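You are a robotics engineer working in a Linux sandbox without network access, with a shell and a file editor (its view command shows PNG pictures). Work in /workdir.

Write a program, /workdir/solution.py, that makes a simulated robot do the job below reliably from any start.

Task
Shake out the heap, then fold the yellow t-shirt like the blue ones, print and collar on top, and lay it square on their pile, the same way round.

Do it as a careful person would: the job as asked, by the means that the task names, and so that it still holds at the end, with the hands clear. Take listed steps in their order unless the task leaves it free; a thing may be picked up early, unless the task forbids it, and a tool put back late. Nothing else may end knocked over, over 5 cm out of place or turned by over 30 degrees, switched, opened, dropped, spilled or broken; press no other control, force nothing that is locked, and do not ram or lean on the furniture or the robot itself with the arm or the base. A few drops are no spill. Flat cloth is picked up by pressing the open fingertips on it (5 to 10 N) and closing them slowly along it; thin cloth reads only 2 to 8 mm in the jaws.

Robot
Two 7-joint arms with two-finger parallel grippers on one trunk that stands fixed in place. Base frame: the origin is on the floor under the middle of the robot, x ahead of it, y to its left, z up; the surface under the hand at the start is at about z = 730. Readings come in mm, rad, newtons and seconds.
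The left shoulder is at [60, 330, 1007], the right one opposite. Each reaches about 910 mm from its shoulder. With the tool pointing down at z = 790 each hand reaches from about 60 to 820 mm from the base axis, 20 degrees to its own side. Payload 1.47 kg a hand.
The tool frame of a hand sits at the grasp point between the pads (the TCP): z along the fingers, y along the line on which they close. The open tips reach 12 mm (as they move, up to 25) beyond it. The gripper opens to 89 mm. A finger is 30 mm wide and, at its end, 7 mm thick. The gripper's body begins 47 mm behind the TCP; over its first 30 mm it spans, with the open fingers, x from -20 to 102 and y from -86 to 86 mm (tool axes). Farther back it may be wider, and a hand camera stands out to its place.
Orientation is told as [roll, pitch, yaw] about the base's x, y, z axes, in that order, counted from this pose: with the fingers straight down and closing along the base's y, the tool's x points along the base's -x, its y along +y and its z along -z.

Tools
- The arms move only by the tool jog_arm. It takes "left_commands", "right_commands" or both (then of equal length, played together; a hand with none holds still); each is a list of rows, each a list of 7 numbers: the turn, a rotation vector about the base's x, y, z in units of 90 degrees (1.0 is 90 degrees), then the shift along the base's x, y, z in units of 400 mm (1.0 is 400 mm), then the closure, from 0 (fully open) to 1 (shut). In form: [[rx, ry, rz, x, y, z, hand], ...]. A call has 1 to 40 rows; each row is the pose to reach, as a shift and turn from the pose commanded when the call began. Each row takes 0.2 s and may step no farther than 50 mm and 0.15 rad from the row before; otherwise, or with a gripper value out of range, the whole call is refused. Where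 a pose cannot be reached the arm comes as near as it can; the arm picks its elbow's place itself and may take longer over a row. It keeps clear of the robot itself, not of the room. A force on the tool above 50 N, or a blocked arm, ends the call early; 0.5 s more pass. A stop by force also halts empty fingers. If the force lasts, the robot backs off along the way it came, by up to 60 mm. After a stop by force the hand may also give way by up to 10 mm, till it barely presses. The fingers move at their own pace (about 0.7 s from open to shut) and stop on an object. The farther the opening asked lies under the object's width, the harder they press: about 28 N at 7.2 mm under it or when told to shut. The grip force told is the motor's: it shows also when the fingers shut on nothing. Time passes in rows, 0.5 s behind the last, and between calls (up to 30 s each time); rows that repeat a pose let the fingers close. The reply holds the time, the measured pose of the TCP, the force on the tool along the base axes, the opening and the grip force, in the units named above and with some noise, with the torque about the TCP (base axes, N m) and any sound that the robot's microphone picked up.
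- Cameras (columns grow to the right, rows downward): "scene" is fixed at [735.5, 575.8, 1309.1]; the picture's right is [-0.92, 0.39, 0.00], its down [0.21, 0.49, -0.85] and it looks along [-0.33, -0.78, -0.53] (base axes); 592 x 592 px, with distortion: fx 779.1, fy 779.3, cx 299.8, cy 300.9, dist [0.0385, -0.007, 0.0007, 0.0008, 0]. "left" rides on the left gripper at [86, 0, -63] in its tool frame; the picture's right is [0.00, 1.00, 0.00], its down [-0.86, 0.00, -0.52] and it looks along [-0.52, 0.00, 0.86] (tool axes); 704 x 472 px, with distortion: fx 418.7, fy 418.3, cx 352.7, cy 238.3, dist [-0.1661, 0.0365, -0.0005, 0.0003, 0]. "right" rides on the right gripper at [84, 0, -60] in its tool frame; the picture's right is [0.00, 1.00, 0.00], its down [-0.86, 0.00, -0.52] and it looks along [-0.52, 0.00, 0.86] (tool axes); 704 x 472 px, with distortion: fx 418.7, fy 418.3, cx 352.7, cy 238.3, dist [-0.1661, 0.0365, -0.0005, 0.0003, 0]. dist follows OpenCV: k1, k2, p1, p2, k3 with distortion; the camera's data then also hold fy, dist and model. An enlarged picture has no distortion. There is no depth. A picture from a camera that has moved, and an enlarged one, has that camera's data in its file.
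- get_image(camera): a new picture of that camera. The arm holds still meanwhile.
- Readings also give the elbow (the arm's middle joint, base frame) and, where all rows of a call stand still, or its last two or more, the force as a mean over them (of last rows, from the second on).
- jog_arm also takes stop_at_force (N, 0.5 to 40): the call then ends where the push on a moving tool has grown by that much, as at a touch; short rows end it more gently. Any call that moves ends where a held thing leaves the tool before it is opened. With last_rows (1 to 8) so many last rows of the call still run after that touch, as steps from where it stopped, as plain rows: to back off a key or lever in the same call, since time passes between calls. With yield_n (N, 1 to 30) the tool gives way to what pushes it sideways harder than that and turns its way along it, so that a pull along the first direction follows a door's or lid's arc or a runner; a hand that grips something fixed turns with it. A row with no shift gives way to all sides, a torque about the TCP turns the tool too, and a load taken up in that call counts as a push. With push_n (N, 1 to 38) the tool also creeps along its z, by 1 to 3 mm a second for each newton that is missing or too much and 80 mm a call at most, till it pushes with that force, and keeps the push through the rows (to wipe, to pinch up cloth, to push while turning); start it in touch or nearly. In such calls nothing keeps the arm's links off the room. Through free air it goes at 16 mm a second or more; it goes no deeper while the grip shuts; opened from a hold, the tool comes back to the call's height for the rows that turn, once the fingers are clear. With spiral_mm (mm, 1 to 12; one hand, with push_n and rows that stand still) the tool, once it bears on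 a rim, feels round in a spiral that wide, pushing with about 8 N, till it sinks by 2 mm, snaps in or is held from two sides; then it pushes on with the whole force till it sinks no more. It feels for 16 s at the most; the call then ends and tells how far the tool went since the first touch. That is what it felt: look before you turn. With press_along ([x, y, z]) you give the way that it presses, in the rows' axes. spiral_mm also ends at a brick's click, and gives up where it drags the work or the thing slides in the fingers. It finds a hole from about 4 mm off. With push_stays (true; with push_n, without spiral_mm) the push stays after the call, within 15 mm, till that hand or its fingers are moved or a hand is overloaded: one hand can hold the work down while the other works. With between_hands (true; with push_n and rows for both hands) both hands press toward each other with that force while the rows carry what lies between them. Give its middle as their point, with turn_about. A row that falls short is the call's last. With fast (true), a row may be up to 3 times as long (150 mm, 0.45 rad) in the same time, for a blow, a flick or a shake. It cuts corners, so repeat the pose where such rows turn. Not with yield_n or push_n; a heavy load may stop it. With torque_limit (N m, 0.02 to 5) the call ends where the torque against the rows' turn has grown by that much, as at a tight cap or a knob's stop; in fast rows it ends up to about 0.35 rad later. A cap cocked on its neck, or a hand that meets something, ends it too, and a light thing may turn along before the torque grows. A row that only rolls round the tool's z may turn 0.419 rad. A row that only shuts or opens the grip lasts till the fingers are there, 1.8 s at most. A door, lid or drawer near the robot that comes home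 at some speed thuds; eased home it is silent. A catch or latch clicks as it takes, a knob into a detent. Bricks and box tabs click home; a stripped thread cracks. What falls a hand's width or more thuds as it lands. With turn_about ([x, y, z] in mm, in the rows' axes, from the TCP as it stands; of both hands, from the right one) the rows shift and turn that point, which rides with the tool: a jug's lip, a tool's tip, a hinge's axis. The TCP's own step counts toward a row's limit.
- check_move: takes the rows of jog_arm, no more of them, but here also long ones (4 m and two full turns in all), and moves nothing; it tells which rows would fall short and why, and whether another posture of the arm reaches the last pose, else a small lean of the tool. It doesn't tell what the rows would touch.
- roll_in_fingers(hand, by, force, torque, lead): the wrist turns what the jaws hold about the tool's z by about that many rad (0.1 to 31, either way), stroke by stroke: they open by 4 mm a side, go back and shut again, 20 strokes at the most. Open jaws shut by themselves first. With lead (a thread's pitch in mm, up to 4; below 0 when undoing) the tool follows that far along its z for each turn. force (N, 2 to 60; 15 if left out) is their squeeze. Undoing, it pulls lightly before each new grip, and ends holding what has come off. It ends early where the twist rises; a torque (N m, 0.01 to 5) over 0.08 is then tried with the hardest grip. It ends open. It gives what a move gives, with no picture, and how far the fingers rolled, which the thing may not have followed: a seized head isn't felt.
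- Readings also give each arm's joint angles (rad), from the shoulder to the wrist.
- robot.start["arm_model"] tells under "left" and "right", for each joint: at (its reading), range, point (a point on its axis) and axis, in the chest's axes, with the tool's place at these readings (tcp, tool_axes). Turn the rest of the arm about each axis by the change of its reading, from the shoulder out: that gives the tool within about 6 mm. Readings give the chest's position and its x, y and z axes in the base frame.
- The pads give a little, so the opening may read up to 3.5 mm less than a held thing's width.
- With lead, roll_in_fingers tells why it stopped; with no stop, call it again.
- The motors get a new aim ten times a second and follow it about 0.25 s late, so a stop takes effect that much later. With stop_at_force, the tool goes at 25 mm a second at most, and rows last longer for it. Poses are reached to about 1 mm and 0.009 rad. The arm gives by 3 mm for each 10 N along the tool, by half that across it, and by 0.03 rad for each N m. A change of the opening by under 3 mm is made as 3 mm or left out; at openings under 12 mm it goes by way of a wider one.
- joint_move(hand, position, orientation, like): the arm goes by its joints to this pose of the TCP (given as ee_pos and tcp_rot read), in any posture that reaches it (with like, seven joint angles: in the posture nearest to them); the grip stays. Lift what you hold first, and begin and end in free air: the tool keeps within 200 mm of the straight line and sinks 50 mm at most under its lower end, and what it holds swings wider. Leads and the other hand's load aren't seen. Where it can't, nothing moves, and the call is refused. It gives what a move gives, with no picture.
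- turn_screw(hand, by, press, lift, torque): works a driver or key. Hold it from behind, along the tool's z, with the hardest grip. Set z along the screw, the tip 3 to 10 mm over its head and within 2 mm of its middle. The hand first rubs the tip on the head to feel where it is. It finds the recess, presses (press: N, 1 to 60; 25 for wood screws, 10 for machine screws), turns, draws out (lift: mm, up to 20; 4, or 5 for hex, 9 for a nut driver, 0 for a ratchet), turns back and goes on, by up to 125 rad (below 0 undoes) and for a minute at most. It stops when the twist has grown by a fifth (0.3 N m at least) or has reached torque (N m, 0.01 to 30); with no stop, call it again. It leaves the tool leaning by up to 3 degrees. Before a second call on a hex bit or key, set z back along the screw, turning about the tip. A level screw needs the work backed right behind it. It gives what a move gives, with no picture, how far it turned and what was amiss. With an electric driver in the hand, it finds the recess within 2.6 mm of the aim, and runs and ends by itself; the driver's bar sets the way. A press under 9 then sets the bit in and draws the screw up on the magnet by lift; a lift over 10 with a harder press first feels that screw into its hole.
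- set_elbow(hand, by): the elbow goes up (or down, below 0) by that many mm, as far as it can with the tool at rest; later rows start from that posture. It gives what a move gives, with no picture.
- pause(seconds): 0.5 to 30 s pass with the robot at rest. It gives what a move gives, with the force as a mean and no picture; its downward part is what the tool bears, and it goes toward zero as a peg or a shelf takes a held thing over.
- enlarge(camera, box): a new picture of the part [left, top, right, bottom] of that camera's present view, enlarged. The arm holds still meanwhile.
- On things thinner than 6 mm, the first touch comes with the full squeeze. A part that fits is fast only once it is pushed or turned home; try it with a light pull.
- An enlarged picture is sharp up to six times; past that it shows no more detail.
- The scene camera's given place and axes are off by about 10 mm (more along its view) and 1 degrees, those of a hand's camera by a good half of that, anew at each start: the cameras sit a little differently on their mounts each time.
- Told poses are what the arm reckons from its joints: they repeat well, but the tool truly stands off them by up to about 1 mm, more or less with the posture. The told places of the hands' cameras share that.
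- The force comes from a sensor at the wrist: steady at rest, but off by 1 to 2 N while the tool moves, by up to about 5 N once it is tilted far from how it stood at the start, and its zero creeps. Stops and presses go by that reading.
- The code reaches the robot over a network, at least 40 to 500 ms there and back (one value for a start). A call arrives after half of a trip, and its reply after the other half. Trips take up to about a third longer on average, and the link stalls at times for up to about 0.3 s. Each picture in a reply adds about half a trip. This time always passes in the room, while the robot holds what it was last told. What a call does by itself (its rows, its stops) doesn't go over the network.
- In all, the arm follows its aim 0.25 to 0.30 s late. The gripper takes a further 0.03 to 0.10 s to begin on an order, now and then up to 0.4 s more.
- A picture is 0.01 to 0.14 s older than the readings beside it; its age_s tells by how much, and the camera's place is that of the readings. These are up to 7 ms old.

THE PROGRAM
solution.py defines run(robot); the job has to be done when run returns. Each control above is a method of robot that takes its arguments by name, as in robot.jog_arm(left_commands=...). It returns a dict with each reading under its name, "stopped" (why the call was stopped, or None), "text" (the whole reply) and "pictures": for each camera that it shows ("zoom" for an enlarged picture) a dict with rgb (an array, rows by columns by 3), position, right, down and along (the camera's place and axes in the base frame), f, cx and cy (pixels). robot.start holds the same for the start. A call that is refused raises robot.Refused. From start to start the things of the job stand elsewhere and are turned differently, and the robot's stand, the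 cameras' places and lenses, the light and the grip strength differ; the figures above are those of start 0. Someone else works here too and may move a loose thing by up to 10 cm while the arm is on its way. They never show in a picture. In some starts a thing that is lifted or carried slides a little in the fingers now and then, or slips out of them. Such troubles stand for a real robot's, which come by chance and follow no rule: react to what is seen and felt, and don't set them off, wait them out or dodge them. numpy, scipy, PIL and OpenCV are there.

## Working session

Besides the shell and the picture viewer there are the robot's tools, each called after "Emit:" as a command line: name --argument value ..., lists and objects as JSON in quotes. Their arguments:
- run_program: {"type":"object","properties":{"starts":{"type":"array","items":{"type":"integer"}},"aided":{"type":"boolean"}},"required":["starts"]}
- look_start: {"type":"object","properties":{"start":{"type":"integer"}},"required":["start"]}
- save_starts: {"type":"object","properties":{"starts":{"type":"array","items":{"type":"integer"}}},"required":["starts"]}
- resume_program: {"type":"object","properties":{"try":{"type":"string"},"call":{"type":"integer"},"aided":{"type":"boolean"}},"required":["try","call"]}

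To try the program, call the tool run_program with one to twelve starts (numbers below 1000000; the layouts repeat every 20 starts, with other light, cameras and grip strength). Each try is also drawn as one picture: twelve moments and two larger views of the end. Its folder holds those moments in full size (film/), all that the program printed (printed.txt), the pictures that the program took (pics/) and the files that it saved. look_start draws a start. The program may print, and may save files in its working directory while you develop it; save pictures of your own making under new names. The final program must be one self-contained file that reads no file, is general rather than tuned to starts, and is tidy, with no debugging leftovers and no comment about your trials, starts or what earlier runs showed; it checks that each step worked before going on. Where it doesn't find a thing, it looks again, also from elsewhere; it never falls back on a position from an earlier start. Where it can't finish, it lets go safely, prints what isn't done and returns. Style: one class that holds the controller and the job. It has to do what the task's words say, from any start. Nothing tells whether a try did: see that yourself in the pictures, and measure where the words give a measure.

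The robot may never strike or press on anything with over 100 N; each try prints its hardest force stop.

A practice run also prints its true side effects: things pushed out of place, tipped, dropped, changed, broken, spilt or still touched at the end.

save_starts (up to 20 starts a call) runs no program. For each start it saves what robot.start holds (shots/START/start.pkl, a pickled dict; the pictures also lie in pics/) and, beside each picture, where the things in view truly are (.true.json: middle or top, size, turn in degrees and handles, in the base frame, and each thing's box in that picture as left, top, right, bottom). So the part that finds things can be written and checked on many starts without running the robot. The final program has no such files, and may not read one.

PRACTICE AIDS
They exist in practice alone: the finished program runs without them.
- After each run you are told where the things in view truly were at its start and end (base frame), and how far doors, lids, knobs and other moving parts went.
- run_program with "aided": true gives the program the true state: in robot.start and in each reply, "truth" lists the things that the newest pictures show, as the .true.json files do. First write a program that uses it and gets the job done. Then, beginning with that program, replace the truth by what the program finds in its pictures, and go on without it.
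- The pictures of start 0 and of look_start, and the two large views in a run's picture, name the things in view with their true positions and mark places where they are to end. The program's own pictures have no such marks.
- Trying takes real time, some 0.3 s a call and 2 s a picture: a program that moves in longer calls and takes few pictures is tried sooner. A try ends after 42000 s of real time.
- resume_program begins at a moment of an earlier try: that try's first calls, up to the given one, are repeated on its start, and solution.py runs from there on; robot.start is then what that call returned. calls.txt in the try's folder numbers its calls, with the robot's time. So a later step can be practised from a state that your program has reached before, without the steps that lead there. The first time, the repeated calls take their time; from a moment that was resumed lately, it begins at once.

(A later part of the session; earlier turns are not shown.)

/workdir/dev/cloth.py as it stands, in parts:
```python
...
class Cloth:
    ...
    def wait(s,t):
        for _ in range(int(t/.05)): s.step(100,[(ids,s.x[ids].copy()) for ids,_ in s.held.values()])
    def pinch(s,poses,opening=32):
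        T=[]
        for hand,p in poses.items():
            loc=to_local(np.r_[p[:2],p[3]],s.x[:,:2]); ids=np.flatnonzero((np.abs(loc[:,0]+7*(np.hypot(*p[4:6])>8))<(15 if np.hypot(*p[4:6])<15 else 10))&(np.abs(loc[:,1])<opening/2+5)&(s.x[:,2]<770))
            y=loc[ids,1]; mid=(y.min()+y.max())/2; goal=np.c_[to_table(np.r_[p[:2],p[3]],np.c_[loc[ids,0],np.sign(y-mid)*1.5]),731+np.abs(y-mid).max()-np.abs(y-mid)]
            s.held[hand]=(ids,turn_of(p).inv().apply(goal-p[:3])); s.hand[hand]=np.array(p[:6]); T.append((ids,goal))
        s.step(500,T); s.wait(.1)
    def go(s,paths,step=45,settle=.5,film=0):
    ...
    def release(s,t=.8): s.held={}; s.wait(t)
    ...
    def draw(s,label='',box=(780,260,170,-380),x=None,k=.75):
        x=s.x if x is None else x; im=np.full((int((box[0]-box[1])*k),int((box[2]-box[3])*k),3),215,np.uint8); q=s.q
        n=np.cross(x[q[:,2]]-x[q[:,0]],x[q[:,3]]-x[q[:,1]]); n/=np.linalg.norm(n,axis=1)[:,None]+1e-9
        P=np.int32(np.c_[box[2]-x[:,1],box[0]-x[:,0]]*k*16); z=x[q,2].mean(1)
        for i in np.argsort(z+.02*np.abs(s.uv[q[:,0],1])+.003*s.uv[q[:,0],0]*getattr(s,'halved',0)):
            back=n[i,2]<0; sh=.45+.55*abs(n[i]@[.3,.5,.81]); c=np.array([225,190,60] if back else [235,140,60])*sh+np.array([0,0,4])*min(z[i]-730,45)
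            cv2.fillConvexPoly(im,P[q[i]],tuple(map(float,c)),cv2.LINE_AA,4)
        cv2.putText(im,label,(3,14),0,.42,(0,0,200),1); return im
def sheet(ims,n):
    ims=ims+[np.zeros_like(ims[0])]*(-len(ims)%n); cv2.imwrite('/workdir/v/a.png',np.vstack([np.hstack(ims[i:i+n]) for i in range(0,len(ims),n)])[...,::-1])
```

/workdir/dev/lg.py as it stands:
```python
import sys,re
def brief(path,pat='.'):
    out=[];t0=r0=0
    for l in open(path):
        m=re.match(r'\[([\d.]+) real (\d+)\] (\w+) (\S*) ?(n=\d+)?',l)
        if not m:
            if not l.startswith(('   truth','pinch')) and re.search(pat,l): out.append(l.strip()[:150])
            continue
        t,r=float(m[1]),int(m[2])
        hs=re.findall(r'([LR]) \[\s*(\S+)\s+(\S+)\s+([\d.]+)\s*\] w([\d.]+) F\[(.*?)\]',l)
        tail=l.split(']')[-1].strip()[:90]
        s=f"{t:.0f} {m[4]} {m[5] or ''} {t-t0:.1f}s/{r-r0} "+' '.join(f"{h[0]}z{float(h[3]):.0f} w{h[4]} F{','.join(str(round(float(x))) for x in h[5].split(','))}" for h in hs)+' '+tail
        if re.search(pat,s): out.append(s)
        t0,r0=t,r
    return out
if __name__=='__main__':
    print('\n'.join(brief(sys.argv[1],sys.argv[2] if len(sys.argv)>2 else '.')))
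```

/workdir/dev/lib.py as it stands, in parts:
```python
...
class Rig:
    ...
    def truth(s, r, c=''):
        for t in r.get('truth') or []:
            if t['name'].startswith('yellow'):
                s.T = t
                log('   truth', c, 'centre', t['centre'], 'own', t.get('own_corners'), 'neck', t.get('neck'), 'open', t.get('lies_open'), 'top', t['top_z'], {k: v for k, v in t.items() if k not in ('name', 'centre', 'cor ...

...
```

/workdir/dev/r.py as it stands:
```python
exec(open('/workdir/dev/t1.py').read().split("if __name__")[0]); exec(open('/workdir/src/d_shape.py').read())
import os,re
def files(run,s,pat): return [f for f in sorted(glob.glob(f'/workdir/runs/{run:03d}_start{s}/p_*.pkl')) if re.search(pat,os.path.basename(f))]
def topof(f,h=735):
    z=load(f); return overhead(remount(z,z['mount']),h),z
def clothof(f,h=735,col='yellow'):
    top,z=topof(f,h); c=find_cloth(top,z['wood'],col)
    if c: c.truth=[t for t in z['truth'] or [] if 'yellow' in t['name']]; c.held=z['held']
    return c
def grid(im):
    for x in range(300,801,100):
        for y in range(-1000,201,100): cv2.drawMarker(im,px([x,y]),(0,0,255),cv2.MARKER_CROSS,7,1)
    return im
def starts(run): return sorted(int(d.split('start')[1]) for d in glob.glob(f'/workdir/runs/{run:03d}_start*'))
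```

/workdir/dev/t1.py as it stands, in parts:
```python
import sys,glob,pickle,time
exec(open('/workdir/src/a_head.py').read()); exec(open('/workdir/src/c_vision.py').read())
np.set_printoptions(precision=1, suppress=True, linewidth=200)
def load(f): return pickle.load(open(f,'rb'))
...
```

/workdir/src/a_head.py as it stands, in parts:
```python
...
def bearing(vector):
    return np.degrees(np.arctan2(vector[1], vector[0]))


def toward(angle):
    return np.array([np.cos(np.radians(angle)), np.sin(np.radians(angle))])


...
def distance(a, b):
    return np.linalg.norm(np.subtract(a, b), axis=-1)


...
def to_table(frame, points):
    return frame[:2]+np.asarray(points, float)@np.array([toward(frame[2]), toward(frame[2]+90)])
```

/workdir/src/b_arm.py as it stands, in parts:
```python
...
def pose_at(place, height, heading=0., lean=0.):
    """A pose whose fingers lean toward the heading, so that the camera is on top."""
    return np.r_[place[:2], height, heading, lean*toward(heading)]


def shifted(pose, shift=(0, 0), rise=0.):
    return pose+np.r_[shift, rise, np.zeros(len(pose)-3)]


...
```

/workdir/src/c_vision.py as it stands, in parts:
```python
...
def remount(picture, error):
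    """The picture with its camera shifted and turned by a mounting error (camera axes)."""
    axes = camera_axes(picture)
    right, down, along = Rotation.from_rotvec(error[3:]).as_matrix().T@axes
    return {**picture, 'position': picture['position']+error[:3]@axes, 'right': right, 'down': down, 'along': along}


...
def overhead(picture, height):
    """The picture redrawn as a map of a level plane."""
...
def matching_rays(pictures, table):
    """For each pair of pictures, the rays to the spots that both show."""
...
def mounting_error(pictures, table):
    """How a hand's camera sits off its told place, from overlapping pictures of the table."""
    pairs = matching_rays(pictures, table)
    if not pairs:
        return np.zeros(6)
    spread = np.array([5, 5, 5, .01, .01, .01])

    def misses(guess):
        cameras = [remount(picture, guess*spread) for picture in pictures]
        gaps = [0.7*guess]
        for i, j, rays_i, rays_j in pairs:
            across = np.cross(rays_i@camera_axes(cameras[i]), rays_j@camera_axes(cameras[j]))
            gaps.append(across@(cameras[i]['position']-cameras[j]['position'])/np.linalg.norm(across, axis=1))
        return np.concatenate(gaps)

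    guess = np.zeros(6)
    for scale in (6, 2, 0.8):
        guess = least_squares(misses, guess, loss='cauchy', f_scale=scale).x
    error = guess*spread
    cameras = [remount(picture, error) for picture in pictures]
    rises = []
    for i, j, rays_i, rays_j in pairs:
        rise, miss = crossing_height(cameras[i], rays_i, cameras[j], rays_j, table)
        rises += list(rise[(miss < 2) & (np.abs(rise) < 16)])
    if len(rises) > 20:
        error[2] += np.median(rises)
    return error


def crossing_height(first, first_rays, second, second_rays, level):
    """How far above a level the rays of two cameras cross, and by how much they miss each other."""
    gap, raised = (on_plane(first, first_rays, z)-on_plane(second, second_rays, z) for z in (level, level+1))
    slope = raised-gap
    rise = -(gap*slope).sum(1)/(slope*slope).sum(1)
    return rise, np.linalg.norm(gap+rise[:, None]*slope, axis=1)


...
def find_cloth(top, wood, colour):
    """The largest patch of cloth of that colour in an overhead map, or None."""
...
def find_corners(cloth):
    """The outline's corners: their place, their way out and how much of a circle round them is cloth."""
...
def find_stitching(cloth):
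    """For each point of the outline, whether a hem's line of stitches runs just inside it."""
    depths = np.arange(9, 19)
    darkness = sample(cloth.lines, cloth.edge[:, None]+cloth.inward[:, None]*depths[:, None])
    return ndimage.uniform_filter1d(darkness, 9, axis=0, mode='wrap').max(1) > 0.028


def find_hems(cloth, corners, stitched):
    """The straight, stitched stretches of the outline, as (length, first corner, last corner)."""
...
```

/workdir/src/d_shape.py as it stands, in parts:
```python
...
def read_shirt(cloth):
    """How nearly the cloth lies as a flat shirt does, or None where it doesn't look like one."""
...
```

View /workdir/v/a.png

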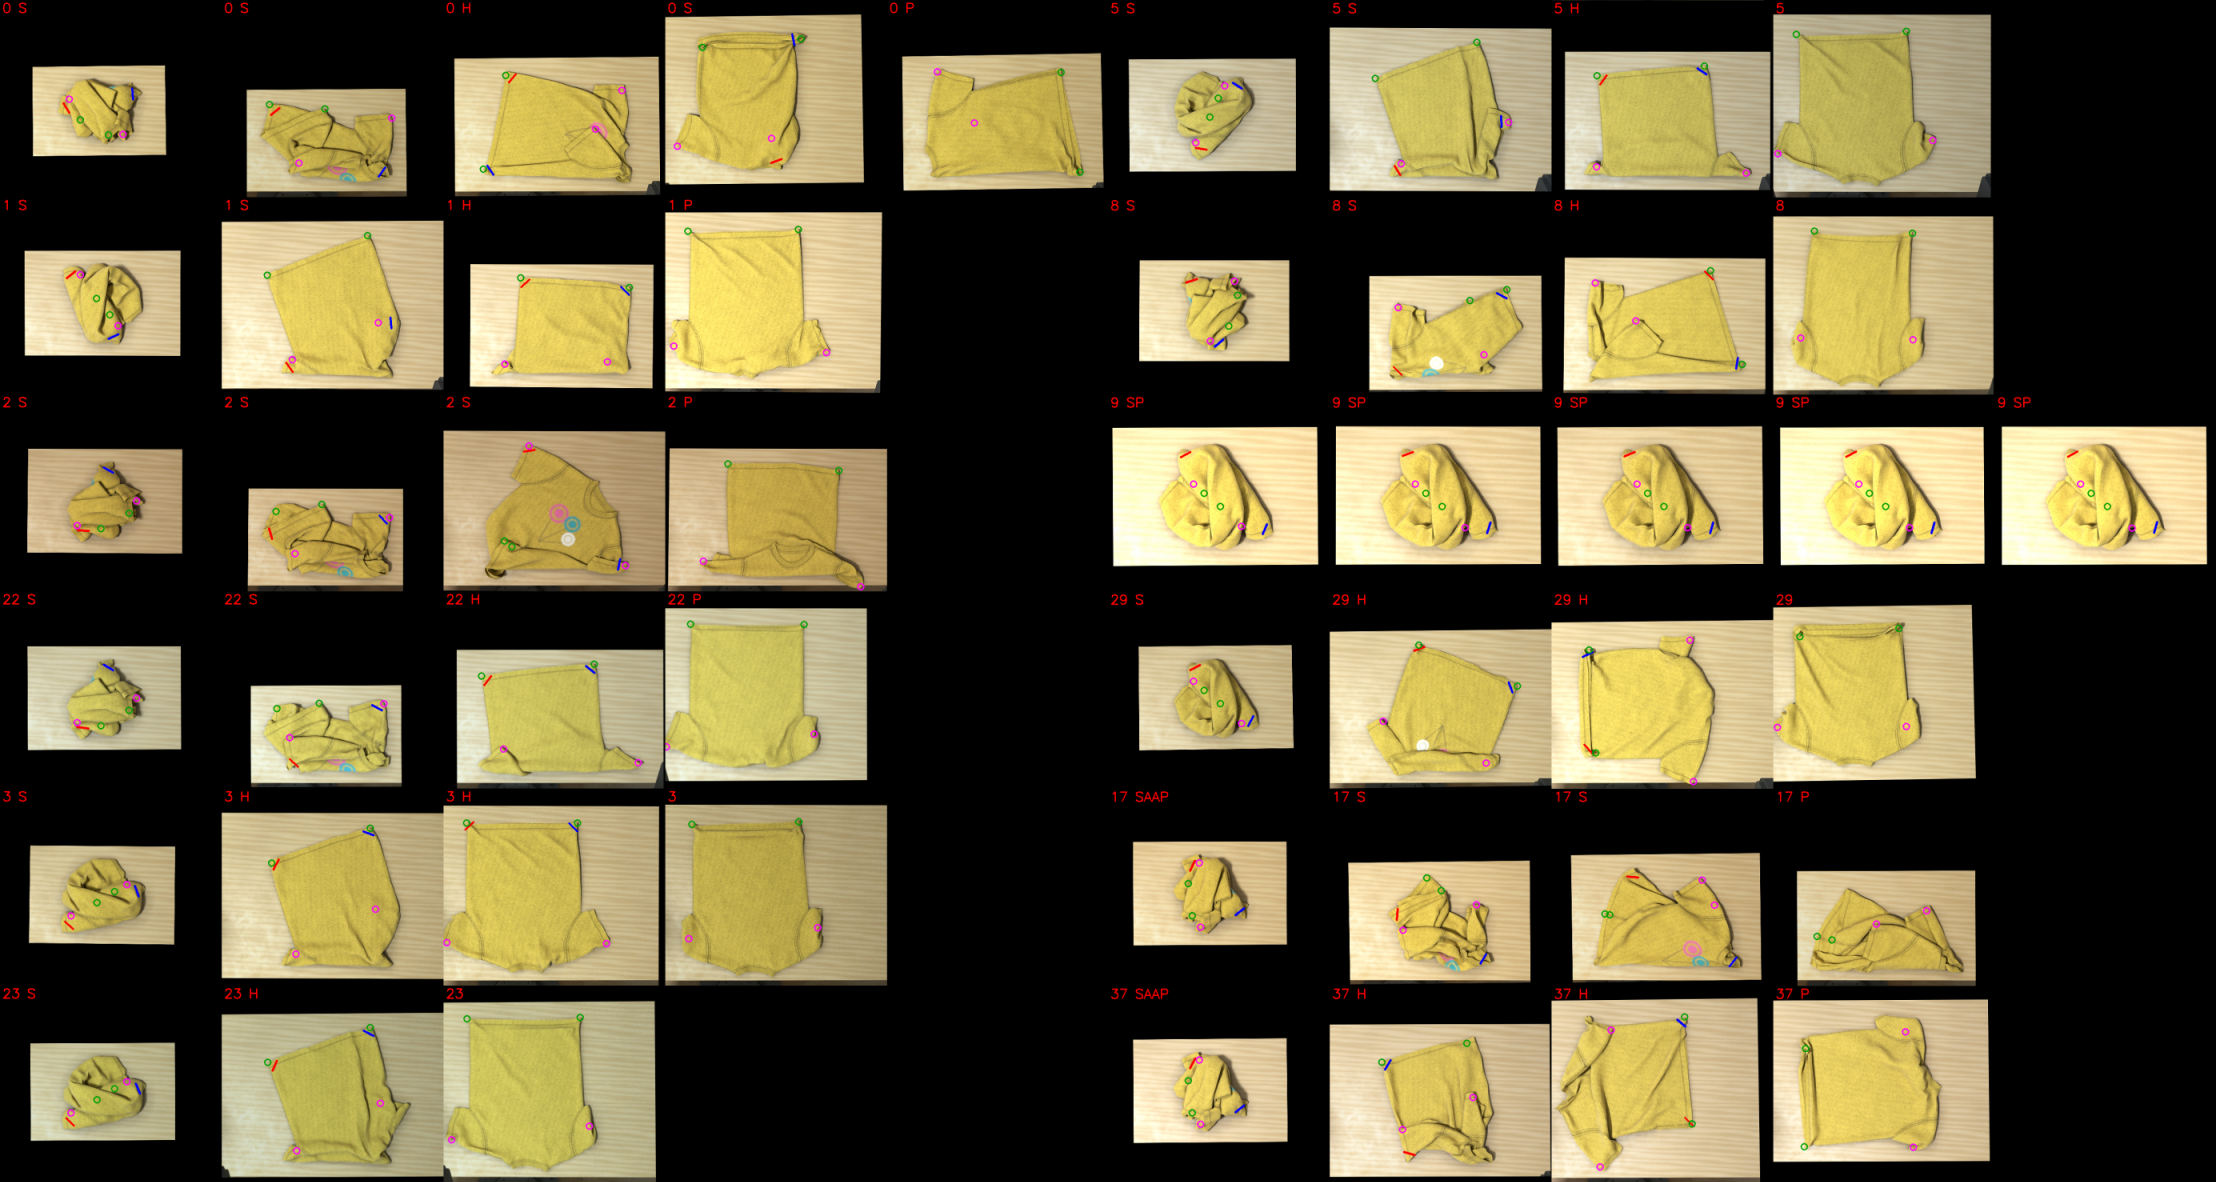

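```bash
cd /workdir/dev && cat > h1.py <<'E'
exec(open('/workdir/dev/r.py').read())
import pickle
C=[]
for run in (7,13):
  for s in starts(run):
    for k,f in enumerate(files(run,s,'zoom_lay_flat')):
        if (run,s)==(13,9) and k: continue
        c=clothof(f)
        if c and c.truth: c.name=f'{run}/{s}#{k}'; C.append(c)
pickle.dump(C,open('/tmp/C.pkl','wb')); print(len(C))
E
python3 h1.py; cat > h2.py <<'E'
exec(open('/workdir/dev/r.py').read())
import pickle
C=pickle.load(open('/tmp/C.pkl','rb'))
for c in C:
    T=np.array(c.truth[0]['own_corners'])[:2,:2]; L=distance(*T); vis=max(distance(c.edge,t).min() for t in T)<14
    true=vis and L>255
    cs=find_corners(c); st=find_stitching(c); H=[h for h in find_hems(c,cs,st) if h[0]>250]
    ok=lambda a,b: min(max(distance(a,T[0]),distance(b,T[1])),max(distance(a,T[1]),distance(b,T[0])))<35
    sh=read_shirt(c)
    hs=[(round(h[0]),bool(ok(h[1].tip,h[2].tip))) for h in H]
    if true and hs and hs[0][1] and (not sh or sh.hem_good): continue
    if not true and not hs and not sh: continue
    print(c.name,'true' if true else 'no',round(L),int(c.area/1000),hs,sh and (bool(sh.hem_good),sh.flat,bool(ok(*sh.hem))), T.round().tolist())
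E
python3 h2.py
```

```text
124
7/0#5 true 309 125 [] (True, True, True) [[359.0, -307.0], [363.0, 2.0]]
7/1#3 no 265 84 [(260, True)] None [[331.0, 35.0], [550.0, -115.0]]
7/1#4 no 299 90 [] (False, False, False) [[322.0, 47.0], [503.0, -191.0]]
7/2#4 true 272 51 [] None [[364.0, -489.0], [486.0, -246.0]]
7/2#6 true 302 127 [] (True, True, False) [[348.0, -298.0], [350.0, 4.0]]
7/4#2 no 234 84 [(281, True)] None [[352.0, -15.0], [560.0, -122.0]]
7/4#4 no 246 90 [] (False, False, False) [[331.0, 28.0], [482.0, -166.0]]
7/4#7 no 230 89 [] (False, False, False) [[506.0, -249.0], [358.0, -425.0]]
7/5#7 no 247 69 [(272, True)] None [[529.0, -301.0], [317.0, -428.0]]
7/6#2 true 307 84 [] None [[323.0, 39.0], [591.0, -110.0]]
7/6#3 no 291 88 [] (False, False, False) [[339.0, 49.0], [516.0, -182.0]]
7/9#2 no 281 129 [] (True, True, True) [[343.0, -293.0], [344.0, -12.0]]
7/12#3 no 221 129 [] (False, False, True) [[355.0, -360.0], [560.0, -443.0]]
7/15#2 no 254 79 [(257, True)] None [[341.0, 50.0], [549.0, -96.0]]
7/15#3 no 248 132 [(267, True)] (True, True, True) [[594.0, 49.0], [356.0, -22.0]]
7/17#1 true 275 85 [] None [[614.0, -17.0], [666.0, -287.0]]
13/0#3 true 281 108 [] None [[696.0, 25.0], [720.0, -255.0]]
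13/1#1 true 306 109 [(302, True)] (False, False, True) [[609.0, 1.0], [721.0, -284.0]]
13/5#1 true 306 103 [(302, True)] (False, False, True) [[609.0, 1.0], [711.0, -288.0]]
13/29#3 no 282 127 [(296, True)] (True, True, True) [[703.0, 55.0], [726.0, -226.0]]
13/37#1 no 248 83 [(291, False), (268, True)] None [[614.0, -17.0], [667.0, -259.0]]
```

```bash
cd /workdir/dev && grep -n "def pinch" -A22 e_job_007.py; python3 lg.py ../runs/013_start9/log.txt 'pinch|SPREAD' | head -8;  python3 lg.py ../runs/013_start29/log.txt 'pinch|SPREAD' | head -3; python3 lg.py ../runs/007_start9/log.txt 'pinch|SPREAD' | head -8; sed -n 1,3p ../runs/013_start9/calls.txt | cut -c1-300; grep -c . ../runs/013_start9/calls.txt
```

```text
84:    def pinch(self, poses, opening=None):
85-        """Press the open fingertips on the cloth and shut them. True if every hand has cloth."""
86-        opening = opening or self.PINCH
87-        above = {hand: [opened(shifted(pose, rise=140), opening)]+2*[shifted(pose, rise=45)]
88-                 for hand, pose in poses.items()}
89-        down = {hand: [shifted(pose, rise=8), pose, pose]+[opened(pose, width) for width in self.closing(opening)]
90-                for hand, pose in poses.items()}
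91-        return self.move(above, 120) and self.move(down, 20) and all(map(self.holds, poses))
92-
93-    def closing(self, opening):
94-        return [opening/2, 0]
95-
96-    def letting_go(self, pose, opening=None):
97-        """The waypoints that leave cloth at a pose."""
98-        return [pose, pose, opened(pose, opening or self.PINCH), shifted(pose, rise=40)]
99-
100-    def put_down(self):
101-        """Lay down whatever the hands still hold, and let go."""
102-        paths = {}
103-        for hand in filter(self.holds, SIDE):
104-            pose = self.pose(hand)
105-            if pose[2] > self.TABLE+250:
106-                pose[:2] = self.NEAR+40, np.clip(pose[1], -440, 50)
SPREAD False [660.0, -90.0, 736.0, 27.0, 21.0, 11.0] [448.0, -315.0, 730.0, 66.0, 0.0, 0.0]
54 pinch n=7 4.9s/18 Lz800 w41.4 F0,0,0 Rz799 w41.4 F0,0,0 
57 pinch n=7 3.2s/64 Lz765 w0.0 F0,0,-1 Rz761 w1.1 F0,0,0 
SPREAD False [662.0, -91.0, 736.0, 22.0, 22.0, 9.0] [452.0, -321.0, 730.0, 72.0, 0.0, 0.0]
69 pinch n=7 4.9s/18 Lz800 w41.4 F0,0,0 Rz799 w42.2 F0,0,0 
73 pinch n=7 4.0s/72 Lz769 w0.0 F0,0,0 Rz762 w1.1 F0,0,-1 
SPREAD False [661.0, -91.0, 736.0, 23.0, 22.0, 10.0] [452.0, -324.0, 730.0, 74.0, 0.0, 0.0]
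84 pinch n=7 4.8s/16 Lz801 w41.4 F-1,0,0 Rz799 w42.5 F0,0,0 
SPREAD False [615.0, -117.0, 735.0, 29.0, 16.0, 9.0] [463.0, -275.0, 730.0, 64.0, 0.0, 0.0]
37 pinch n=7 2.8s/24 Lz800 w41.6 F0,1,-2 Rz798 w41.6 F0,0,-1 
41 pinch n=7 3.8s/240 Lz767 w4.4 F0,0,-1 Rz763 w5.2 F0,0,0 
SPREAD False None {'left': array([ 618.5, -115.2,  734.1,   30.4,   13.8,    8.1]), 'right': array([ 459.8, -280.4,  730. ,   64.1,    0. ,    0. ])}
44 pinch n=7 3.8s/55 Lz799 w31.4 F-1,0,-1 Rz798 w31.8 F0,0,0 
46 pinch n=5 2.4s/209 Lz761 w3.7 F-1,0,2 Rz759 w3.7 F-1,1,10 
SPREAD True None {'left': array([ 690. , -111.2,  737.9,   10.7,   31.4,    5.9]), 'right': array([ 585.5, -365.6,  730. ,  -56.5,    0. ,   -0. ])}
65 pinch n=8 5.0s/21 Lz800 w25.9 F-1,1,0 Rz799 w25.9 F0,0,0 
72 pinch n=5 7.0s/410 Lz761 w1.9 F-1,0,4 Rz758 w5.9 F1,0,6 
92 pinch n=14 5.9s/69 Lz802 w31.4 F0,-1,0 Rz798 w31.8 F0,0,0 
99 pinch n=5 6.9s/430 Lz763 w5.2 F0,0,6 Rz759 w5.2 F0,-1,6 
1 5.0 s joint_move
2 9.2 s joint_move
3 11.2 s jog_arm
116
```

```bash
cd /workdir/dev && for r in 007 013; do echo run $r; for d in ../runs/${r}_start*; do python3 lg.py $d/log.txt 'pinch' | grep -E ' w[0-9]\.| w1[0-9]\.' | awk '{printf "%s ", $4}' | cut -c1-150; echo; done; done; python3 lg.py ../runs/013_start5/log.txt . | sed -n 20,62p | cut -c1-130
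```

```text
run 007
6.6s/481 6.8s/509 6.6s/379 6.7s/469 2.3s/90 6.6s/302 6.6s/216 6.8s/292 2.3s/70 

2.8s/188 7.1s/471 7.5s/374 7.6s/305 7.8s/439 3.0s/90 3.3s/110 11.8s/359 

7.5s/670 3.3s/279 7.6s/578 12.0s/578 7.5s/246 7.7s/273 7.7s/241 7.4s/301 7.3s/206 

7.1s/610 7.2s/489 7.3s/377 7.4s/533 11.7s/454 7.3s/276 7.1s/252 7.3s/284 7.2s/418 3.6s/78 

6.7s/654 6.8s/425 2.4s/88 2.3s/109 6.7s/320 6.6s/280 2.4s/76 2.8s/129 

7.2s/694 7.2s/416 7.4s/915 2.8s/75 11.8s/458 2.9s/71 7.5s/293 7.3s/196 7.1s/193 

2.4s/181 6.8s/445 6.7s/333 6.9s/468 6.8s/353 6.9s/225 2.3s/79 

3.3s/230 6.7s/454 3.3s/154 6.8s/293 6.8s/371 6.8s/346 6.8s/262 6.7s/211 

7.7s/577 7.5s/699 3.3s/143 7.5s/387 7.7s/238 7.7s/253 7.8s/273 3.6s/91 3.7s/80 3.4s/46 

3.2s/210 7.5s/440 7.9s/439 7.5s/508 3.3s/89 3.4s/106 7.4s/233 7.5s/260 3.5s/156 

2.2s/177 6.6s/265 6.6s/337 2.1s/59 6.6s/469 6.6s/524 2.7s/62 6.9s/214 6.7s/217 2.9s/85 2.2s/124 3.5s/70 

2.4s/209 7.0s/410 6.9s/430 7.0s/433 6.9s/440 

run 013
3.6s/281 8.6s/1005 8.9s/440 9.1s/717 

8.6s/745 8.0s/685 7.8s/304 

7.7s/494 7.9s/680 4.3s/153 

7.6s/562 4.0s/344 8.5s/379 

3.7s/299 7.7s/1135 8.3s/325 

8.3s/482 4.3s/381 12.1s/521 8.3s/255 4.1s/368 11.7s/717 

3.8s/240 9.0s/992 7.4s/323 11.8s/561 8.4s/414 4.3s/244 3.8s/111 

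4.2s/276 8.4s/764 8.8s/404 8.8s/447 12.7s/731 3.6s/87 8.0s/450 

7.9s/551 8.4s/709 12.9s/371 

8.9s/668 4.0s/324 3.5s/69 12.6s/628 4.0s/80 8.7s/203 3.8s/100 

7.6s/728 4.2s/348 9.1s/362 7.8s/690 2.8s/62 4.2s/247 7.4s/333 

3.2s/64 4.0s/72 4.1s/29 3.4s/33 4.3s/119 3.1s/96 4.0s/159 4.0s/151 4.1s/126 3.9s/90 4.3s/74 3.2s/71 3.7s/132 2.9s/88 

SPREAD False [409.0, -134.0, 732.0, -9.0, 6.0, -1.0] [588.0, -237.0, 730.0, -32.0, 0.0, -0.0]
52 pinch n=7 4.9s/74 Lz799 w42.0 F0,0,0 Rz799 w41.6 F0,0,0 
61 pinch n=7 8.9s/668 Lz764 w6.5 F0,0,0 Rz762 w4.4 F0,0,0 
64 hang_up n=6 3.0s/485 Lz1243 w6.1 F0,0,0 Rz1242 w4.4 F-1,0,0 
67 shake n=11 2.7s/359 Lz1242 w6.1 F0,-2,0 Rz1240 w4.4 F-1,2,0 stopped in row 5 (right hand): the force on the tool changed by as 
73 fling n=20 6.1s/808 Lz765 w4.8 F0,0,0 Rz765 w4.4 F0,0,1 
75 let_go n=3 1.7s/171 Lz843 w31.9 F0,0,0 Rz844 w32.5 F0,0,0 
78 retire n=12 3.4s/19 Lz1074 w88.3 F0,0,0 Rz1354 w88.7 F-1,0,0 
pic 17 zoom lay_flat call 37 open 0.71
SPREAD False [347.0, -62.0, 730.0, -58.0, 0.0, -0.0] [486.0, -357.0, 730.0, 94.0, -0.0, 0.0]
83 pinch n=9 4.8s/23 Lz799 w42.4 F0,0,0 Rz799 w42.4 F0,0,0 
87 pinch n=7 4.0s/324 Lz762 w6.8 F0,0,0 Rz762 w4.8 F0,0,0 
90 hang_up n=6 3.0s/126 Lz1242 w6.8 F0,0,0 Rz1241 w4.8 F-1,0,0 
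94 shake n=10 3.8s/295 Lz1242 w6.8 F0,-3,0 Rz1241 w4.8 F-1,2,0 stopped in row 8 (right hand): the force on the tool changed by as 
100 fling n=20 6.5s/389 Lz764 w6.5 F0,-1,0 Rz765 w4.4 F0,1,0 
102 let_go n=3 1.6s/75 Lz843 w31.5 F0,0,0 Rz844 w32.5 F0,0,0 
105 retire n=12 3.5s/17 Lz1075 w88.7 F0,0,0 Rz1353 w88.7 F-1,0,0 
110 unwind n=0 4.1s/12 Lz1074 w88.7 F0,0,0 
111 retire n=3 1.6s/5 Lz1074 w88.7 F0,0,0 Rz1354 w88.7 F-1,0,0 
pic 19 zoom lay_flat call 48 open 0.7
SPREAD True [604.0, -17.0, 730.0, 54.0, 0.0, 0.0] [629.0, -297.0, 730.0, -32.0, 0.0, -0.0]
116 pinch n=7 5.0s/14 Lz798 w31.9 F0,0,0 Rz799 w32.5 F0,0,0 
120 pinch n=7 3.5s/69 Lz761 w3.2 F0,0,0 Rz761 w2.1 F0,0,0 
123 hang_up n=6 3.1s/71 Lz1243 w3.2 F0,0,0 Rz1241 w2.1 F-1,0,0 
124 lay_by_hem n=2 1.4s/66 Lz1241 w3.2 F0,-2,0 Rz1242 w2.1 F-1,2,0 
pic 20 scene front_faces_away call 53 open 0.14
130 fling n=19 6.4s/453 Lz766 w3.2 F0,-1,0 Rz765 w2.1 F0,1,0 
132 let_go n=3 1.8s/130 Lz843 w32.5 F0,0,0 Rz844 w31.9 F0,0,0 
136 retire n=8 3.4s/16 Lz1074 w88.7 F0,0,0 Rz1352 w88.7 F-1,0,0 
pic 22 zoom lay_flat call 58 open 0.93
140 pinch n=10 4.8s/20 Lz802 w32.5 F0,0,0 Rz801 w31.9 F0,0,-1 
153 pinch n=7 12.6s/628 Lz764 w3.2 F0,0,0 Rz768 w4.4 F0,0,0 
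156 fold_over n=8 3.4s/255 Lz770 w3.2 F0,0,0 Rz772 w4.4 F0,0,0 
158 let_go n=3 1.7s/118 Lz850 w31.9 F0,0,0 Rz849 w32.5 F0,0,0 
162 retire n=12 3.4s/21 Lz1074 w88.7 F0,0,0 Rz1354 w88.7 F-1,0,0 
pic 24 zoom fold_side call 65 open 0.69
167 pinch n=11 5.7s/15 Lz802 w31.5 F0,0,0 Rz798 w31.9 F0,0,0 
171 pinch n=7 4.0s/80 Lz766 w3.2 F0,1,0 Rz763 w2.5 F0,0,0 
174 fold_over n=8 2.7s/66 Lz771 w3.2 F1,0,0 Rz768 w2.5 F-1,0,0 
176 let_go n=3 2.4s/44 Lz851 w32.5 F0,0,0 Rz845 w32.5 F0,0,0 
180 retire n=13 3.9s/10 Lz1074 w88.7 F0,0,0 Rz1354 w88.7 F-1,0,0 
185 unwind n=0 4.5s/10 Lz1074 w88.7 F0,0,0 
186 retire n=3 1.7s/4 Lz1074 w88.7 F0,0,-1 Rz1354 w88.7 F-1,0,0 
```

```bash
cd /workdir/dev && cat > h3.py <<'E'
exec(open('/workdir/dev/r.py').read())
np.set_printoptions(precision=3,suppress=True,linewidth=200)
for run,s in [(7,9),(13,9),(13,29),(13,3)]:
    f=files(run,s,'zoom_lay_flat')[0]; z=load(f); c=clothof(f)
    print(run,s,z['mount'],np.array(z['position']).round(),np.array(z['along']),z['f'],c.area,c.points.mean(0).round(),c.truth[0]['centre'],c.truth[0]['corners'])
for run in (7,11,13):
    print(run,[(s,load(files(run,s,'zoom')[0])['mount'][:3].round().tolist()) for s in starts(run) if files(run,s,'zoom')])
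E
python3 h3.py; head -30 ../runs/013_start9/log.txt | cut -c1-260
```

```text
7 9 [ 4.742  3.365  3.704  0.007 -0.005  0.   ] [ 480. -200. 1453.] [-0.004 -0.001 -1.   ] 1156.7 35393.75 [ 518. -173.] [515.0, -178.0, 757.0] [[425.0, -143.0, 774.0], [450.0, -299.0, 733.0], [632.0, -184.0, 738.0], [521.0, -57.0, 737.0]]
13 9 [   3.822   -0.443 -234.837   -0.003   -0.008   -0.008] [ 481. -170. 1453.] [-0.  0. -1.] 1152.2 62343.75 [ 527. -169.] [515.0, -178.0, 757.0] [[425.0, -143.0, 774.0], [450.0, -299.0, 733.0], [632.0, -184.0, 738.0], [521.0, -57.0, 737.0]]
13 29 [ 2.209 -7.501 -5.309 -0.021 -0.006 -0.013] [ 480. -172. 1453.] [ 0.002  0.005 -1.   ] 1164.6 35240.625 [ 518. -172.] [515.0, -178.0, 757.0] [[425.0, -143.0, 774.0], [450.0, -299.0, 733.0], [632.0, -184.0, 738.0], [521.0, -57.0, 737.0]]
13 3 [-1.132 -5.567  9.134 -0.001  0.006  0.003] [ 480. -169. 1452.] [-0.005 -0.001 -1.   ] 1209.4 35548.4375 [ 523. -154.] [516.0, -151.0, 757.0] [[424.0, -49.0, 733.0], [471.0, -259.0, 738.0], [628.0, -197.0, 737.0], [579.0, -78.0, 774.0]]
7 [(0, [0.0, -4.0, -9.0]), (1, [3.0, 1.0, 2.0]), (2, [-0.0, -6.0, 2.0]), (3, [-1.0, -5.0, 8.0]), (4, [5.0, 1.0, 1.0]), (5, [3.0, 4.0, -2.0]), (6, [3.0, 4.0, -4.0]), (8, [1.0, 3.0, 8.0]), (9, [5.0, 3.0, 4.0]), (12, [7.0, 1.0, -4.0]), (15, [-5.0, -2.0, -3.0]), (17, [-3.0, 2.0, -2.0])]
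11 [(0, [1.0, -4.0, -9.0]), (1, [2.0, 2.0, 2.0]), (2, [1.0, -5.0, 2.0]), (3, [-1.0, -4.0, 9.0]), (4, [5.0, 1.0, -1.0]), (5, [3.0, 4.0, -3.0]), (6, [3.0, 4.0, -2.0]), (7, [-9.0, 2.0, 1.0]), (8, [1.0, 3.0, 7.0]), (9, [5.0, 3.0, 4.0]), (10, [3.0, 8.0, 5.0]), (23, [-3.0, 2.0, 1.0])]
13 [(0, [-1.0, -6.0, -11.0]), (1, [2.0, 1.0, 3.0]), (2, [-0.0, -4.0, 3.0]), (3, [-1.0, -6.0, 9.0]), (5, [2.0, 4.0, -2.0]), (8, [1.0, 2.0, 9.0]), (9, [4.0, -0.0, -235.0]), (17, [-3.0, -1.0, -1.0]), (22, [-2.0, 9.0, 0.0]), (23, [-3.0, 2.0, 3.0]), (29, [2.0, -8.0, -5.0]), (37, [0.0, -1.0, 3.0])]
VARIANT 9 ('F', (40, 10, 110), (10, 12, 25), 46, 50)
[5.0 real 15] jog unwind n=0 L [ 399.3  379.7 1074.2] w88.8 F[-0.3, 0.3, 0.0] q[ 0.  -0.5 -0.1  2.2 -0.1  1.4  1.1]
[9.2 real 31] jog unwind n=0 R [ 449.5 -249.6 1123.8] w88.8 F[0.0, -0.4, -0.1] q[ 0.1 -0.3  0.1  1.9  0.   1.5  0.2]
[11.2 real 38] jog get_ready n=5 R [ 458.4 -620.3 1054.2] w88.8 F[0.3, 0.1, -0.4] q[-0.  -0.3 -0.7  2.2  0.2  0.8 -0.8]
[14.2 real 47] jog get_ready n=7 R [ 490.  -660.4 1133.6] w88.8 F[0.4, -0.6, -0.2] q[-0.3 -0.1 -0.2  1.8 -0.5  1.   1. ]
[17.2 real 58] jog get_ready n=7 R [ 458.9 -429.7 1304.4] w88.8 F[0.2, -0.4, -0.2] q[ 0.1 -0.5 -0.3  1.7 -0.   1.4 -0.2]
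[20.1 real 70] jog get_ready n=6 R [ 501.7 -207.  1133.1] w88.8 F[-0.2, -0.5, -0.4] q[ 0.5 -0.3 -0.4  2.   0.4  1.1 -1.1]
[28.4 real 98] jog retire n=8 L [ 400.   379.4 1074. ] w88.8 F[0.0, -0.1, -0.1] q[ 0.  -0.5 -0.1  2.2 -0.1  1.4  1.1] R [ 458.9 -701.  1254.2] w88.8 F[0.1, -0.5, -0.5] q[-0.   0.1 -1.   1.3  0.5  1.5 -1. ]
   pic 5 zoom find_pile call 13 open 0.24
[32.8 real 111] jog retire n=6 L [ 399.8  379.8 1073.8] w88.8 F[-0.1, -0.2, -0.1] q[ 0.  -0.5 -0.1  2.2 -0.1  1.4  1.1] R [ 429.  -905.9 1104.2] w88.8 F[-0.2, -0.6, -0.3] q[-0.7  0.7 -0.8  1.   1.   1.5 -1.4]
   pic 7 zoom find_pile call 16 open 0.24
[37.3 real 124] jog retire n=6 L [ 400.2  380.  1073.9] w88.8 F[-0.1, -0.3, -0.1] q[ 0.  -0.5 -0.1  2.2 -0.1  1.4  1.1] R [ 421.4 -653.4 1103.7] w88.8 F[0.4, -0.4, -0.4] q[-0.  -0.4 -0.7  2.1  0.1  0.9 -0.8]
   pic 9 zoom measure_pile call 19 open 0.24
[40.9 real 136] jog retire n=6 L [ 400.   380.1 1074.1] w88.8 F[-0.1, -0.3, 0.1] q[ 0.  -0.5 -0.1  2.2 -0.1  1.4  1.1] R [ 460.7 -810.9 1252.6] w88.8 F[0.1, -0.2, -0.6] q[-0.4  0.4 -1.   1.   0.9  1.5 -1.2]
   pic 11 zoom find_pile call 22 open 0.24
[44.6 real 148] jog retire n=6 L [ 400.  380. 1074.] w88.8 F[0.0, -0.3, -0.1] q[ 0.  -0.5 -0.1  2.2 -0.1  1.4  1.1] R [ 418.6 -815.4 1104.3] w88.8 F[0.2, -0.3, -0.4] q[-0.3  0.3 -1.   1.5  0.8  1.3 -1.4]
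   pic 13 zoom find_pile call 25 open 0.24
[49.0 real 161] jog retire n=9 L [ 399.8  380.5 1074.6] w88.8 F[0.0, -0.6, -0.2] q[ 0.  -0.5 -0.1  2.2 -0.1  1.4  1.1] R [ 438.9 -169.7 1353.8] w88.8 F[0.3, -0.6, -0.3] q[-0.  -0.3  0.4  1.4 -0.1  1.6  0.3]
   pic 15 zoom lay_flat call 28 open 0.24
SPREAD False [660.0, -90.0, 736.0, 27.0, 21.0, 11.0] [448.0, -315.0, 730.0, 66.0, 0.0, 0.0]
[53.9 real 179] jog pinch n=7 L [651.5 -94.2 800. ] w41.4 F[-0.5, 0.4, -0.3] q[ 0.6  1.   0.2  1.1 -0.7  1.   1.5] R [ 447.9 -315.9  799.3] w41.4 F[-0.1, -0.2, -0.1] q[ 0.2  0.1 -0.1  2.5  0.   0.6 -1.1]
[57.1 real 243] jog pinch n=7 L [651.1 -94.3 764.7] w0.0 F[-0.4, 0.0, -1.0] q[ 0.6  1.1  0.2  1.  -0.7  1.   1.6] R [ 448.1 -314.5  761.1] w1.1 F[0.2, -0.2, -0.1] q[ 0.2  0.2 -0.1  2.6  0.   0.4 -1.1]
[58.5 real 299] jog put_down n=2 R [ 448.7 -314.1  762. ] w1.1 F[-0.1, -0.5, -0.1] q[ 0.2  0.2 -0.1  2.5  0.   0.4 -1.1]
[61.2 real 345] jog put_down n=3 L [651.7 -95.5 818.5] w45.1 F[-0.7, 0.2, -0.6] q[ 0.6  1.   0.2  1.  -0.6  1.   1.5] R [ 449.  -313.8  811.7] w44.8 F[-0.1, -0.2, 0.0] q[ 0.2  0.  -0.1  2.5  0.   0.6 -1.1]
[64.1 real 354] jog retire n=9 L [ 400.3  380.1 1074.5] w88.8 F[0.0, 0.1, -0.4] q[-0.1 -0.5 -0.   2.2 -0.   1.4  1.1] R [ 438.3 -170.  1353.8] w88.8 F[0.4, -0.6, 0.0] q[-0.  -0.3  0.4  1.4 -0.1  1.6  0.4]
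   pic 17 zoom lay_flat call 35 open 0.25
SPREAD False [662.0, -91.0, 736.0, 22.0, 22.0, 9.0] [452.0, -321.0, 730.0, 72.0, 0.0, 0.0]
[69.0 real 372] jog pinch n=7 L [652.6 -93.9 800. ] w41.4 F[-0.5, 0.2, -0.3] q[ 0.6  1.   0.3  1.1 -0.8  1.   1.5] R [ 451.  -321.9  799.3] w42.2 F[0.1, -0.3, -0.2] q[ 0.2  0.1 -0.2  2.5  0.   0.6 -1.2]
[73.0 real 444] jog pinch n=7 L [653.4 -96.1 769. ] w0.0 F[-0.4, 0.0, -0.4] q[ 0.6  1.1  0.3  1.1 -0.8  0.9  1.5] R [ 452.4 -321.   761.7] w1.1 F[0.0, -0.3, -0.8] q[ 0.2  0.2 -0.2  2.5  0.1  0.4 -1.3]
[74.3 real 471] jog put_down n=2 R [ 452.4 -321.   761.7] w1.1 F[0.0, -0.4, -0.8] q[ 0.2  0.2 -0.2  2.5  0.1  0.4 -1.3]
```

```bash
cd /workdir/src && python3 - <<'E'
s=open('c_vision.py').read()
s=s.replace("spread = np.array([5, 5, 5, .01, .01, .01])","spread = np.array([5, 5, 0, .01, .01, .01])     # the shift along the view follows from the table's height")
s=s.replace("guess = least_squares(misses, guess, loss='cauchy', f_scale=scale).x","guess = least_squares(misses, guess, bounds=(-4, 4), loss='cauchy', f_scale=scale).x")
s=s.replace("(np.abs(rise) < 16)","(np.abs(rise) < 22)")
open('c_vision.py','w').write(s)
E
cd ../dev; sed -n 1,12p t1.py; cat > h4.py <<'E'
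exec(open('/workdir/dev/r.py').read())
from multiprocessing import Pool
def one(a):
    run,s=a; P=[load(f) for f in files(run,s,'get_ready')]
    if len(P)<4: return
    m=mounting_error(P,730); return s,run,np.r_[m[:3],m[3:]*1000].round().astype(int).tolist(),sum(len(p[2]) for p in matching_rays(P,730))
R=sorted(filter(None,Pool(2).map(one,[(r,s) for r in (7,11,13) for s in starts(r)])))
for s in sorted({r[0] for r in R}): print(s,*[r[2:] for r in R if r[0]==s])
E
python3 h4.py
```

```text
import sys,glob,pickle,time
exec(open('/workdir/src/a_head.py').read()); exec(open('/workdir/src/c_vision.py').read())
np.set_printoptions(precision=1, suppress=True, linewidth=200)
def load(f): return pickle.load(open(f,'rb'))
def sheet(ims,cols,name,scale=1.0):
    h=max(i.shape[0] for i in ims); w=max(i.shape[1] for i in ims)
    ims=[np.pad(i,((0,h-i.shape[0]),(0,w-i.shape[1]),(0,0))) for i in ims]; ims+=[np.zeros_like(ims[0])]*(-len(ims)%cols)
    im=np.vstack([np.hstack(ims[r:r+cols]) for r in range(0,len(ims),cols)])
    if scale!=1: im=cv2.resize(im,None,fx=scale,fy=scale,interpolation=cv2.INTER_AREA)
    cv2.imwrite(f'/workdir/v/{name}.png',im[:,:,::-1])
def px(p): return tuple(int(round(c)) for c in ((MAP_CORNER-np.asarray(p)[:2])/PIXEL)[::-1])
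def crop(im,t='',x1=810,x0=270,y1=130,y0=-490):
0 ([0, -4, -13, -9, 4, -7], 501) ([1, -4, -15, -9, 4, -7], 498) ([-1, -6, -14, -11, 3, -11], 519)
1 ([3, 1, 3, 14, 11, 1], 534) ([2, 2, 3, 15, 13, 3], 477) ([2, 1, 5, 13, 13, 2], 547)
2 ([0, -6, 3, -17, 11, 8], 274) ([1, -5, 3, -16, 9, 9], 287) ([0, -4, 3, -15, 10, 7], 278)
3 ([-1, -5, 11, 2, 7, 5], 392) ([-1, -4, 11, 2, 6, 4], 405) ([-1, -6, 12, -1, 6, 3], 398)
4 ([5, 1, 2, -12, -9, 5], 511) ([5, 1, 0, -12, -9, 4], 567)
5 ([3, 4, -2, 5, -2, -1], 409) ([3, 4, -2, 4, -2, -1], 426) ([2, 4, -2, 3, -2, -2], 383)
6 ([3, 4, -5, 5, -5, 1], 600) ([3, 4, -3, 5, -6, 2], 598)
7 ([-9, 2, 3, 1, 2, 7], 463)
8 ([1, 3, 9, -9, 8, 1], 222) ([1, 3, 7, -9, 8, 3], 219) ([1, 2, 9, -10, 7, 1], 242)
9 ([5, 3, 5, 7, -5, 0], 464) ([5, 3, 5, 5, -7, -1], 462) ([3, -3, 1, -3, -8, -10], 418)
10 ([3, 8, 6, 0, 4, 5], 397)
12 ([7, 1, -4, -2, 1, 1], 224)
15 ([-5, -2, -3, 3, 0, 2], 219)
17 ([-3, 2, -1, 9, -3, -5], 406) ([-3, -1, 0, 5, -3, -7], 433)
22 ([-2, 9, 0, 5, -6, -5], 227)
23 ([-3, 2, 3, 3, -3, -6], 293) ([-3, 2, 6, 3, -2, -4], 267)
29 ([2, -8, -5, -21, -6, -13], 460)
37 ([0, -1, 3, -5, 3, -6], 517)
```

```bash
cd /workdir/dev && cat > h5.py <<'E'
exec(open('/workdir/dev/r.py').read())
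for run in (11,13):
    P=[load(f) for f in files(run,9,'get_ready')]
    print([np.r_[p['position'],bearing(-np.array(p['down']))].round().tolist() for p in P],[p.get('age_s') for p in P],[(a,b,len(c)) for a,b,c,d in matching_rays(P,730)])
    m=mounting_error(P,730); Q=[remount(p,m) for p in P]
    for i,j,a,b in matching_rays(P,730):
        r,ms=crossing_height(Q[i],a,Q[j],b,730); print(i,j,np.percentile(ms,[25,50,75]),np.percentile(r,[10,25,50,75]))
for run,s in ((7,9),(13,9),(13,29),(7,0),(13,0)):
    P=[load(f) for f in files(run,s,'get_ready')]; m=mounting_error(P,730); z=load(files(run,s,'zoom_lay_flat')[0]); c=find_cloth(overhead(remount(z,m),735),z['wood'],'yellow'); print(run,s,c.points.mean(0),c.area)
E
python3 h5.py; grep get_ready ../runs/011_start9/log.txt | cut -c1-120
```

```text
[[500.0, -620.0, 1153.0, -0.0], [502.0, -699.0, 1232.0, -75.0], [501.0, -429.0, 1402.0, 0.0], [521.0, -170.0, 1232.0, 65.0]] [0.1, 0.112, 0.097, 0.097] [(0, 1, 130), (0, 2, 80), (0, 3, 17), (1, 2, 96), (1, 3, 26), (2, 3, 113)]
0 1 [0.4 1.3 8.4] [-35.6  -0.9  24.7  53.3]
0 2 [0.5 1.1 4.2] [-22.2  -2.2  11.2  34.2]
0 3 [ 0.9 34.8 44.8] [-46.5 -25.9  -0.1  12.4]
1 2 [0.3 0.7 1.8] [-18.   -0.3  35.5  46.4]
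1 3 [ 0.7 27.3 49. ] [-44.1 -37.4 -14.6  11. ]
2 3 [ 0.3  1.3 14.8] [-85.3 -13.8  14.6  57.3]
[[501.0, -619.0, 1152.0, -0.0], [502.0, -699.0, 1233.0, -75.0], [502.0, -429.0, 1403.0, 0.0], [520.0, -170.0, 1232.0, 65.0]] [0.103, 0.099, 0.117, 0.107] [(0, 1, 108), (0, 2, 75), (0, 3, 17), (1, 2, 95), (1, 3, 29), (2, 3, 94)]
0 1 [0.3 0.8 2.4] [-56.7 -28.7  -4.6  30.6]
0 2 [0.3 0.8 2.3] [-9.7  0.1  9.9 34. ]
0 3 [ 0.4  1.7 47.6] [-26.7 -21.  -14.2  -2.7]
1 2 [0.5 1.1 3.2] [-22.2  -3.3  30.3  37.7]
1 3 [ 0.9 14.2 48.8] [-44.3 -43.2 -22.   -1.5]
2 3 [ 0.6  3.1 30.5] [-79.3 -22.   16.7  67.3]
7 9 [ 518.6 -173.1] 35279.6875
13 9 [ 518.6 -169.5] 35217.1875
13 29 [ 517.8 -172.2] 35248.4375
7 0 [ 519.3 -155.6] 28928.125
13 0 [ 519.3 -154.1] 28881.25
[11.2 real 41] jog get_ready n=5 R [ 457.9 -620.8 1054.7] w88.8 F[0.3, -0.6, -0.2] q[-0.  -0.3 -0.7  2.2  0.2  0.8 -0.8]
[14.2 real 51] jog get_ready n=7 R [ 490.3 -659.7 1133.9] w88.8 F[0.3, -0.6, -0.2] q[-0.3 -0.1 -0.2  1.8 -0.5  1.1  1. ]
[17.2 real 63] jog get_ready n=7 R [ 457.8 -429.5 1303.8] w88.8 F[0.0, -0.6, -0.2] q[ 0.1 -0.5 -0.3  1.7 -0.   1.4 -0.2]
[20.1 real 73] jog get_ready n=6 R [ 502.7 -207.7 1133.6] w88.8 F[-0.2, -0.3, -0.4] q[ 0.5 -0.3 -0.4  2.   0.4  1.1 -1.1
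```

```bash
cd /workdir/dev && cat > c3.py <<'E'
exec(open('/workdir/dev/cloth.py').read())
import time,sys,pickle
from multiprocessing import Pool
def under(c,fr,side,H,inw,back,us,taut,v=92,land=10,step=40):
    across=toward(fr[2]+90)*side
    P={h:pose_at(to_table(fr,[u,side*v]),730,0) for h,u in zip(('right','left'),us)}
    c.pinch(P); T={'right':-taut/2*toward(fr[2]),'left':taut/2*toward(fr[2])}
    c.go({h:[shifted(p,T[h]-inw*across,H)]*2+[shifted(p,T[h]-back*across,land)] for h,p in P.items()},step); c.release(.5)
def trial(a):
    ell,mu,H,inw,back,us,taut=a; fr=np.array([762,-100,180.]); c=Cloth(fr,up=True,ell=ell,mu=mu,damp=2); c.wait(.1)
    under(c,fr,1,H,inw,back,us,taut); under(c,fr,-1,H,inw,back,us,taut); x=c.x; im=c.draw(str(a[:5]),(790,300,20,-220),k=.7)
    i3=c.draw(str(a[5:]),(790,300,20,-220),x=x*[1,1,-1]+[0,0,1480],k=.7)
    print(a,[int(np.ptp(x[np.abs(c.uv[:,0]-u)<6,1])) for u in (40,80,130,220,320,380,430)],'mid',int((x[:,1].max()+x[:,1].min())/2+100),'z',int(x[:,2].max()-730))
    pickle.dump(c,open(f'/tmp/strip_{ell}_{H}_{us[0]}_{taut}.pkl','wb'))
    return np.hstack([im,i3])
if __name__=='__main__':
    ims=Pool(2).map(trial,eval(sys.argv[1])); sheet(ims,4)
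E
python3 c3.py "[(e,.5,*r) for e in (7,10) for r in ((120,110,16,(70,390),0),(120,110,16,(70,390),8),(120,110,16,(100,360),6),(150,130,16,(85,375),6))]"
```

```text
(no output)
```

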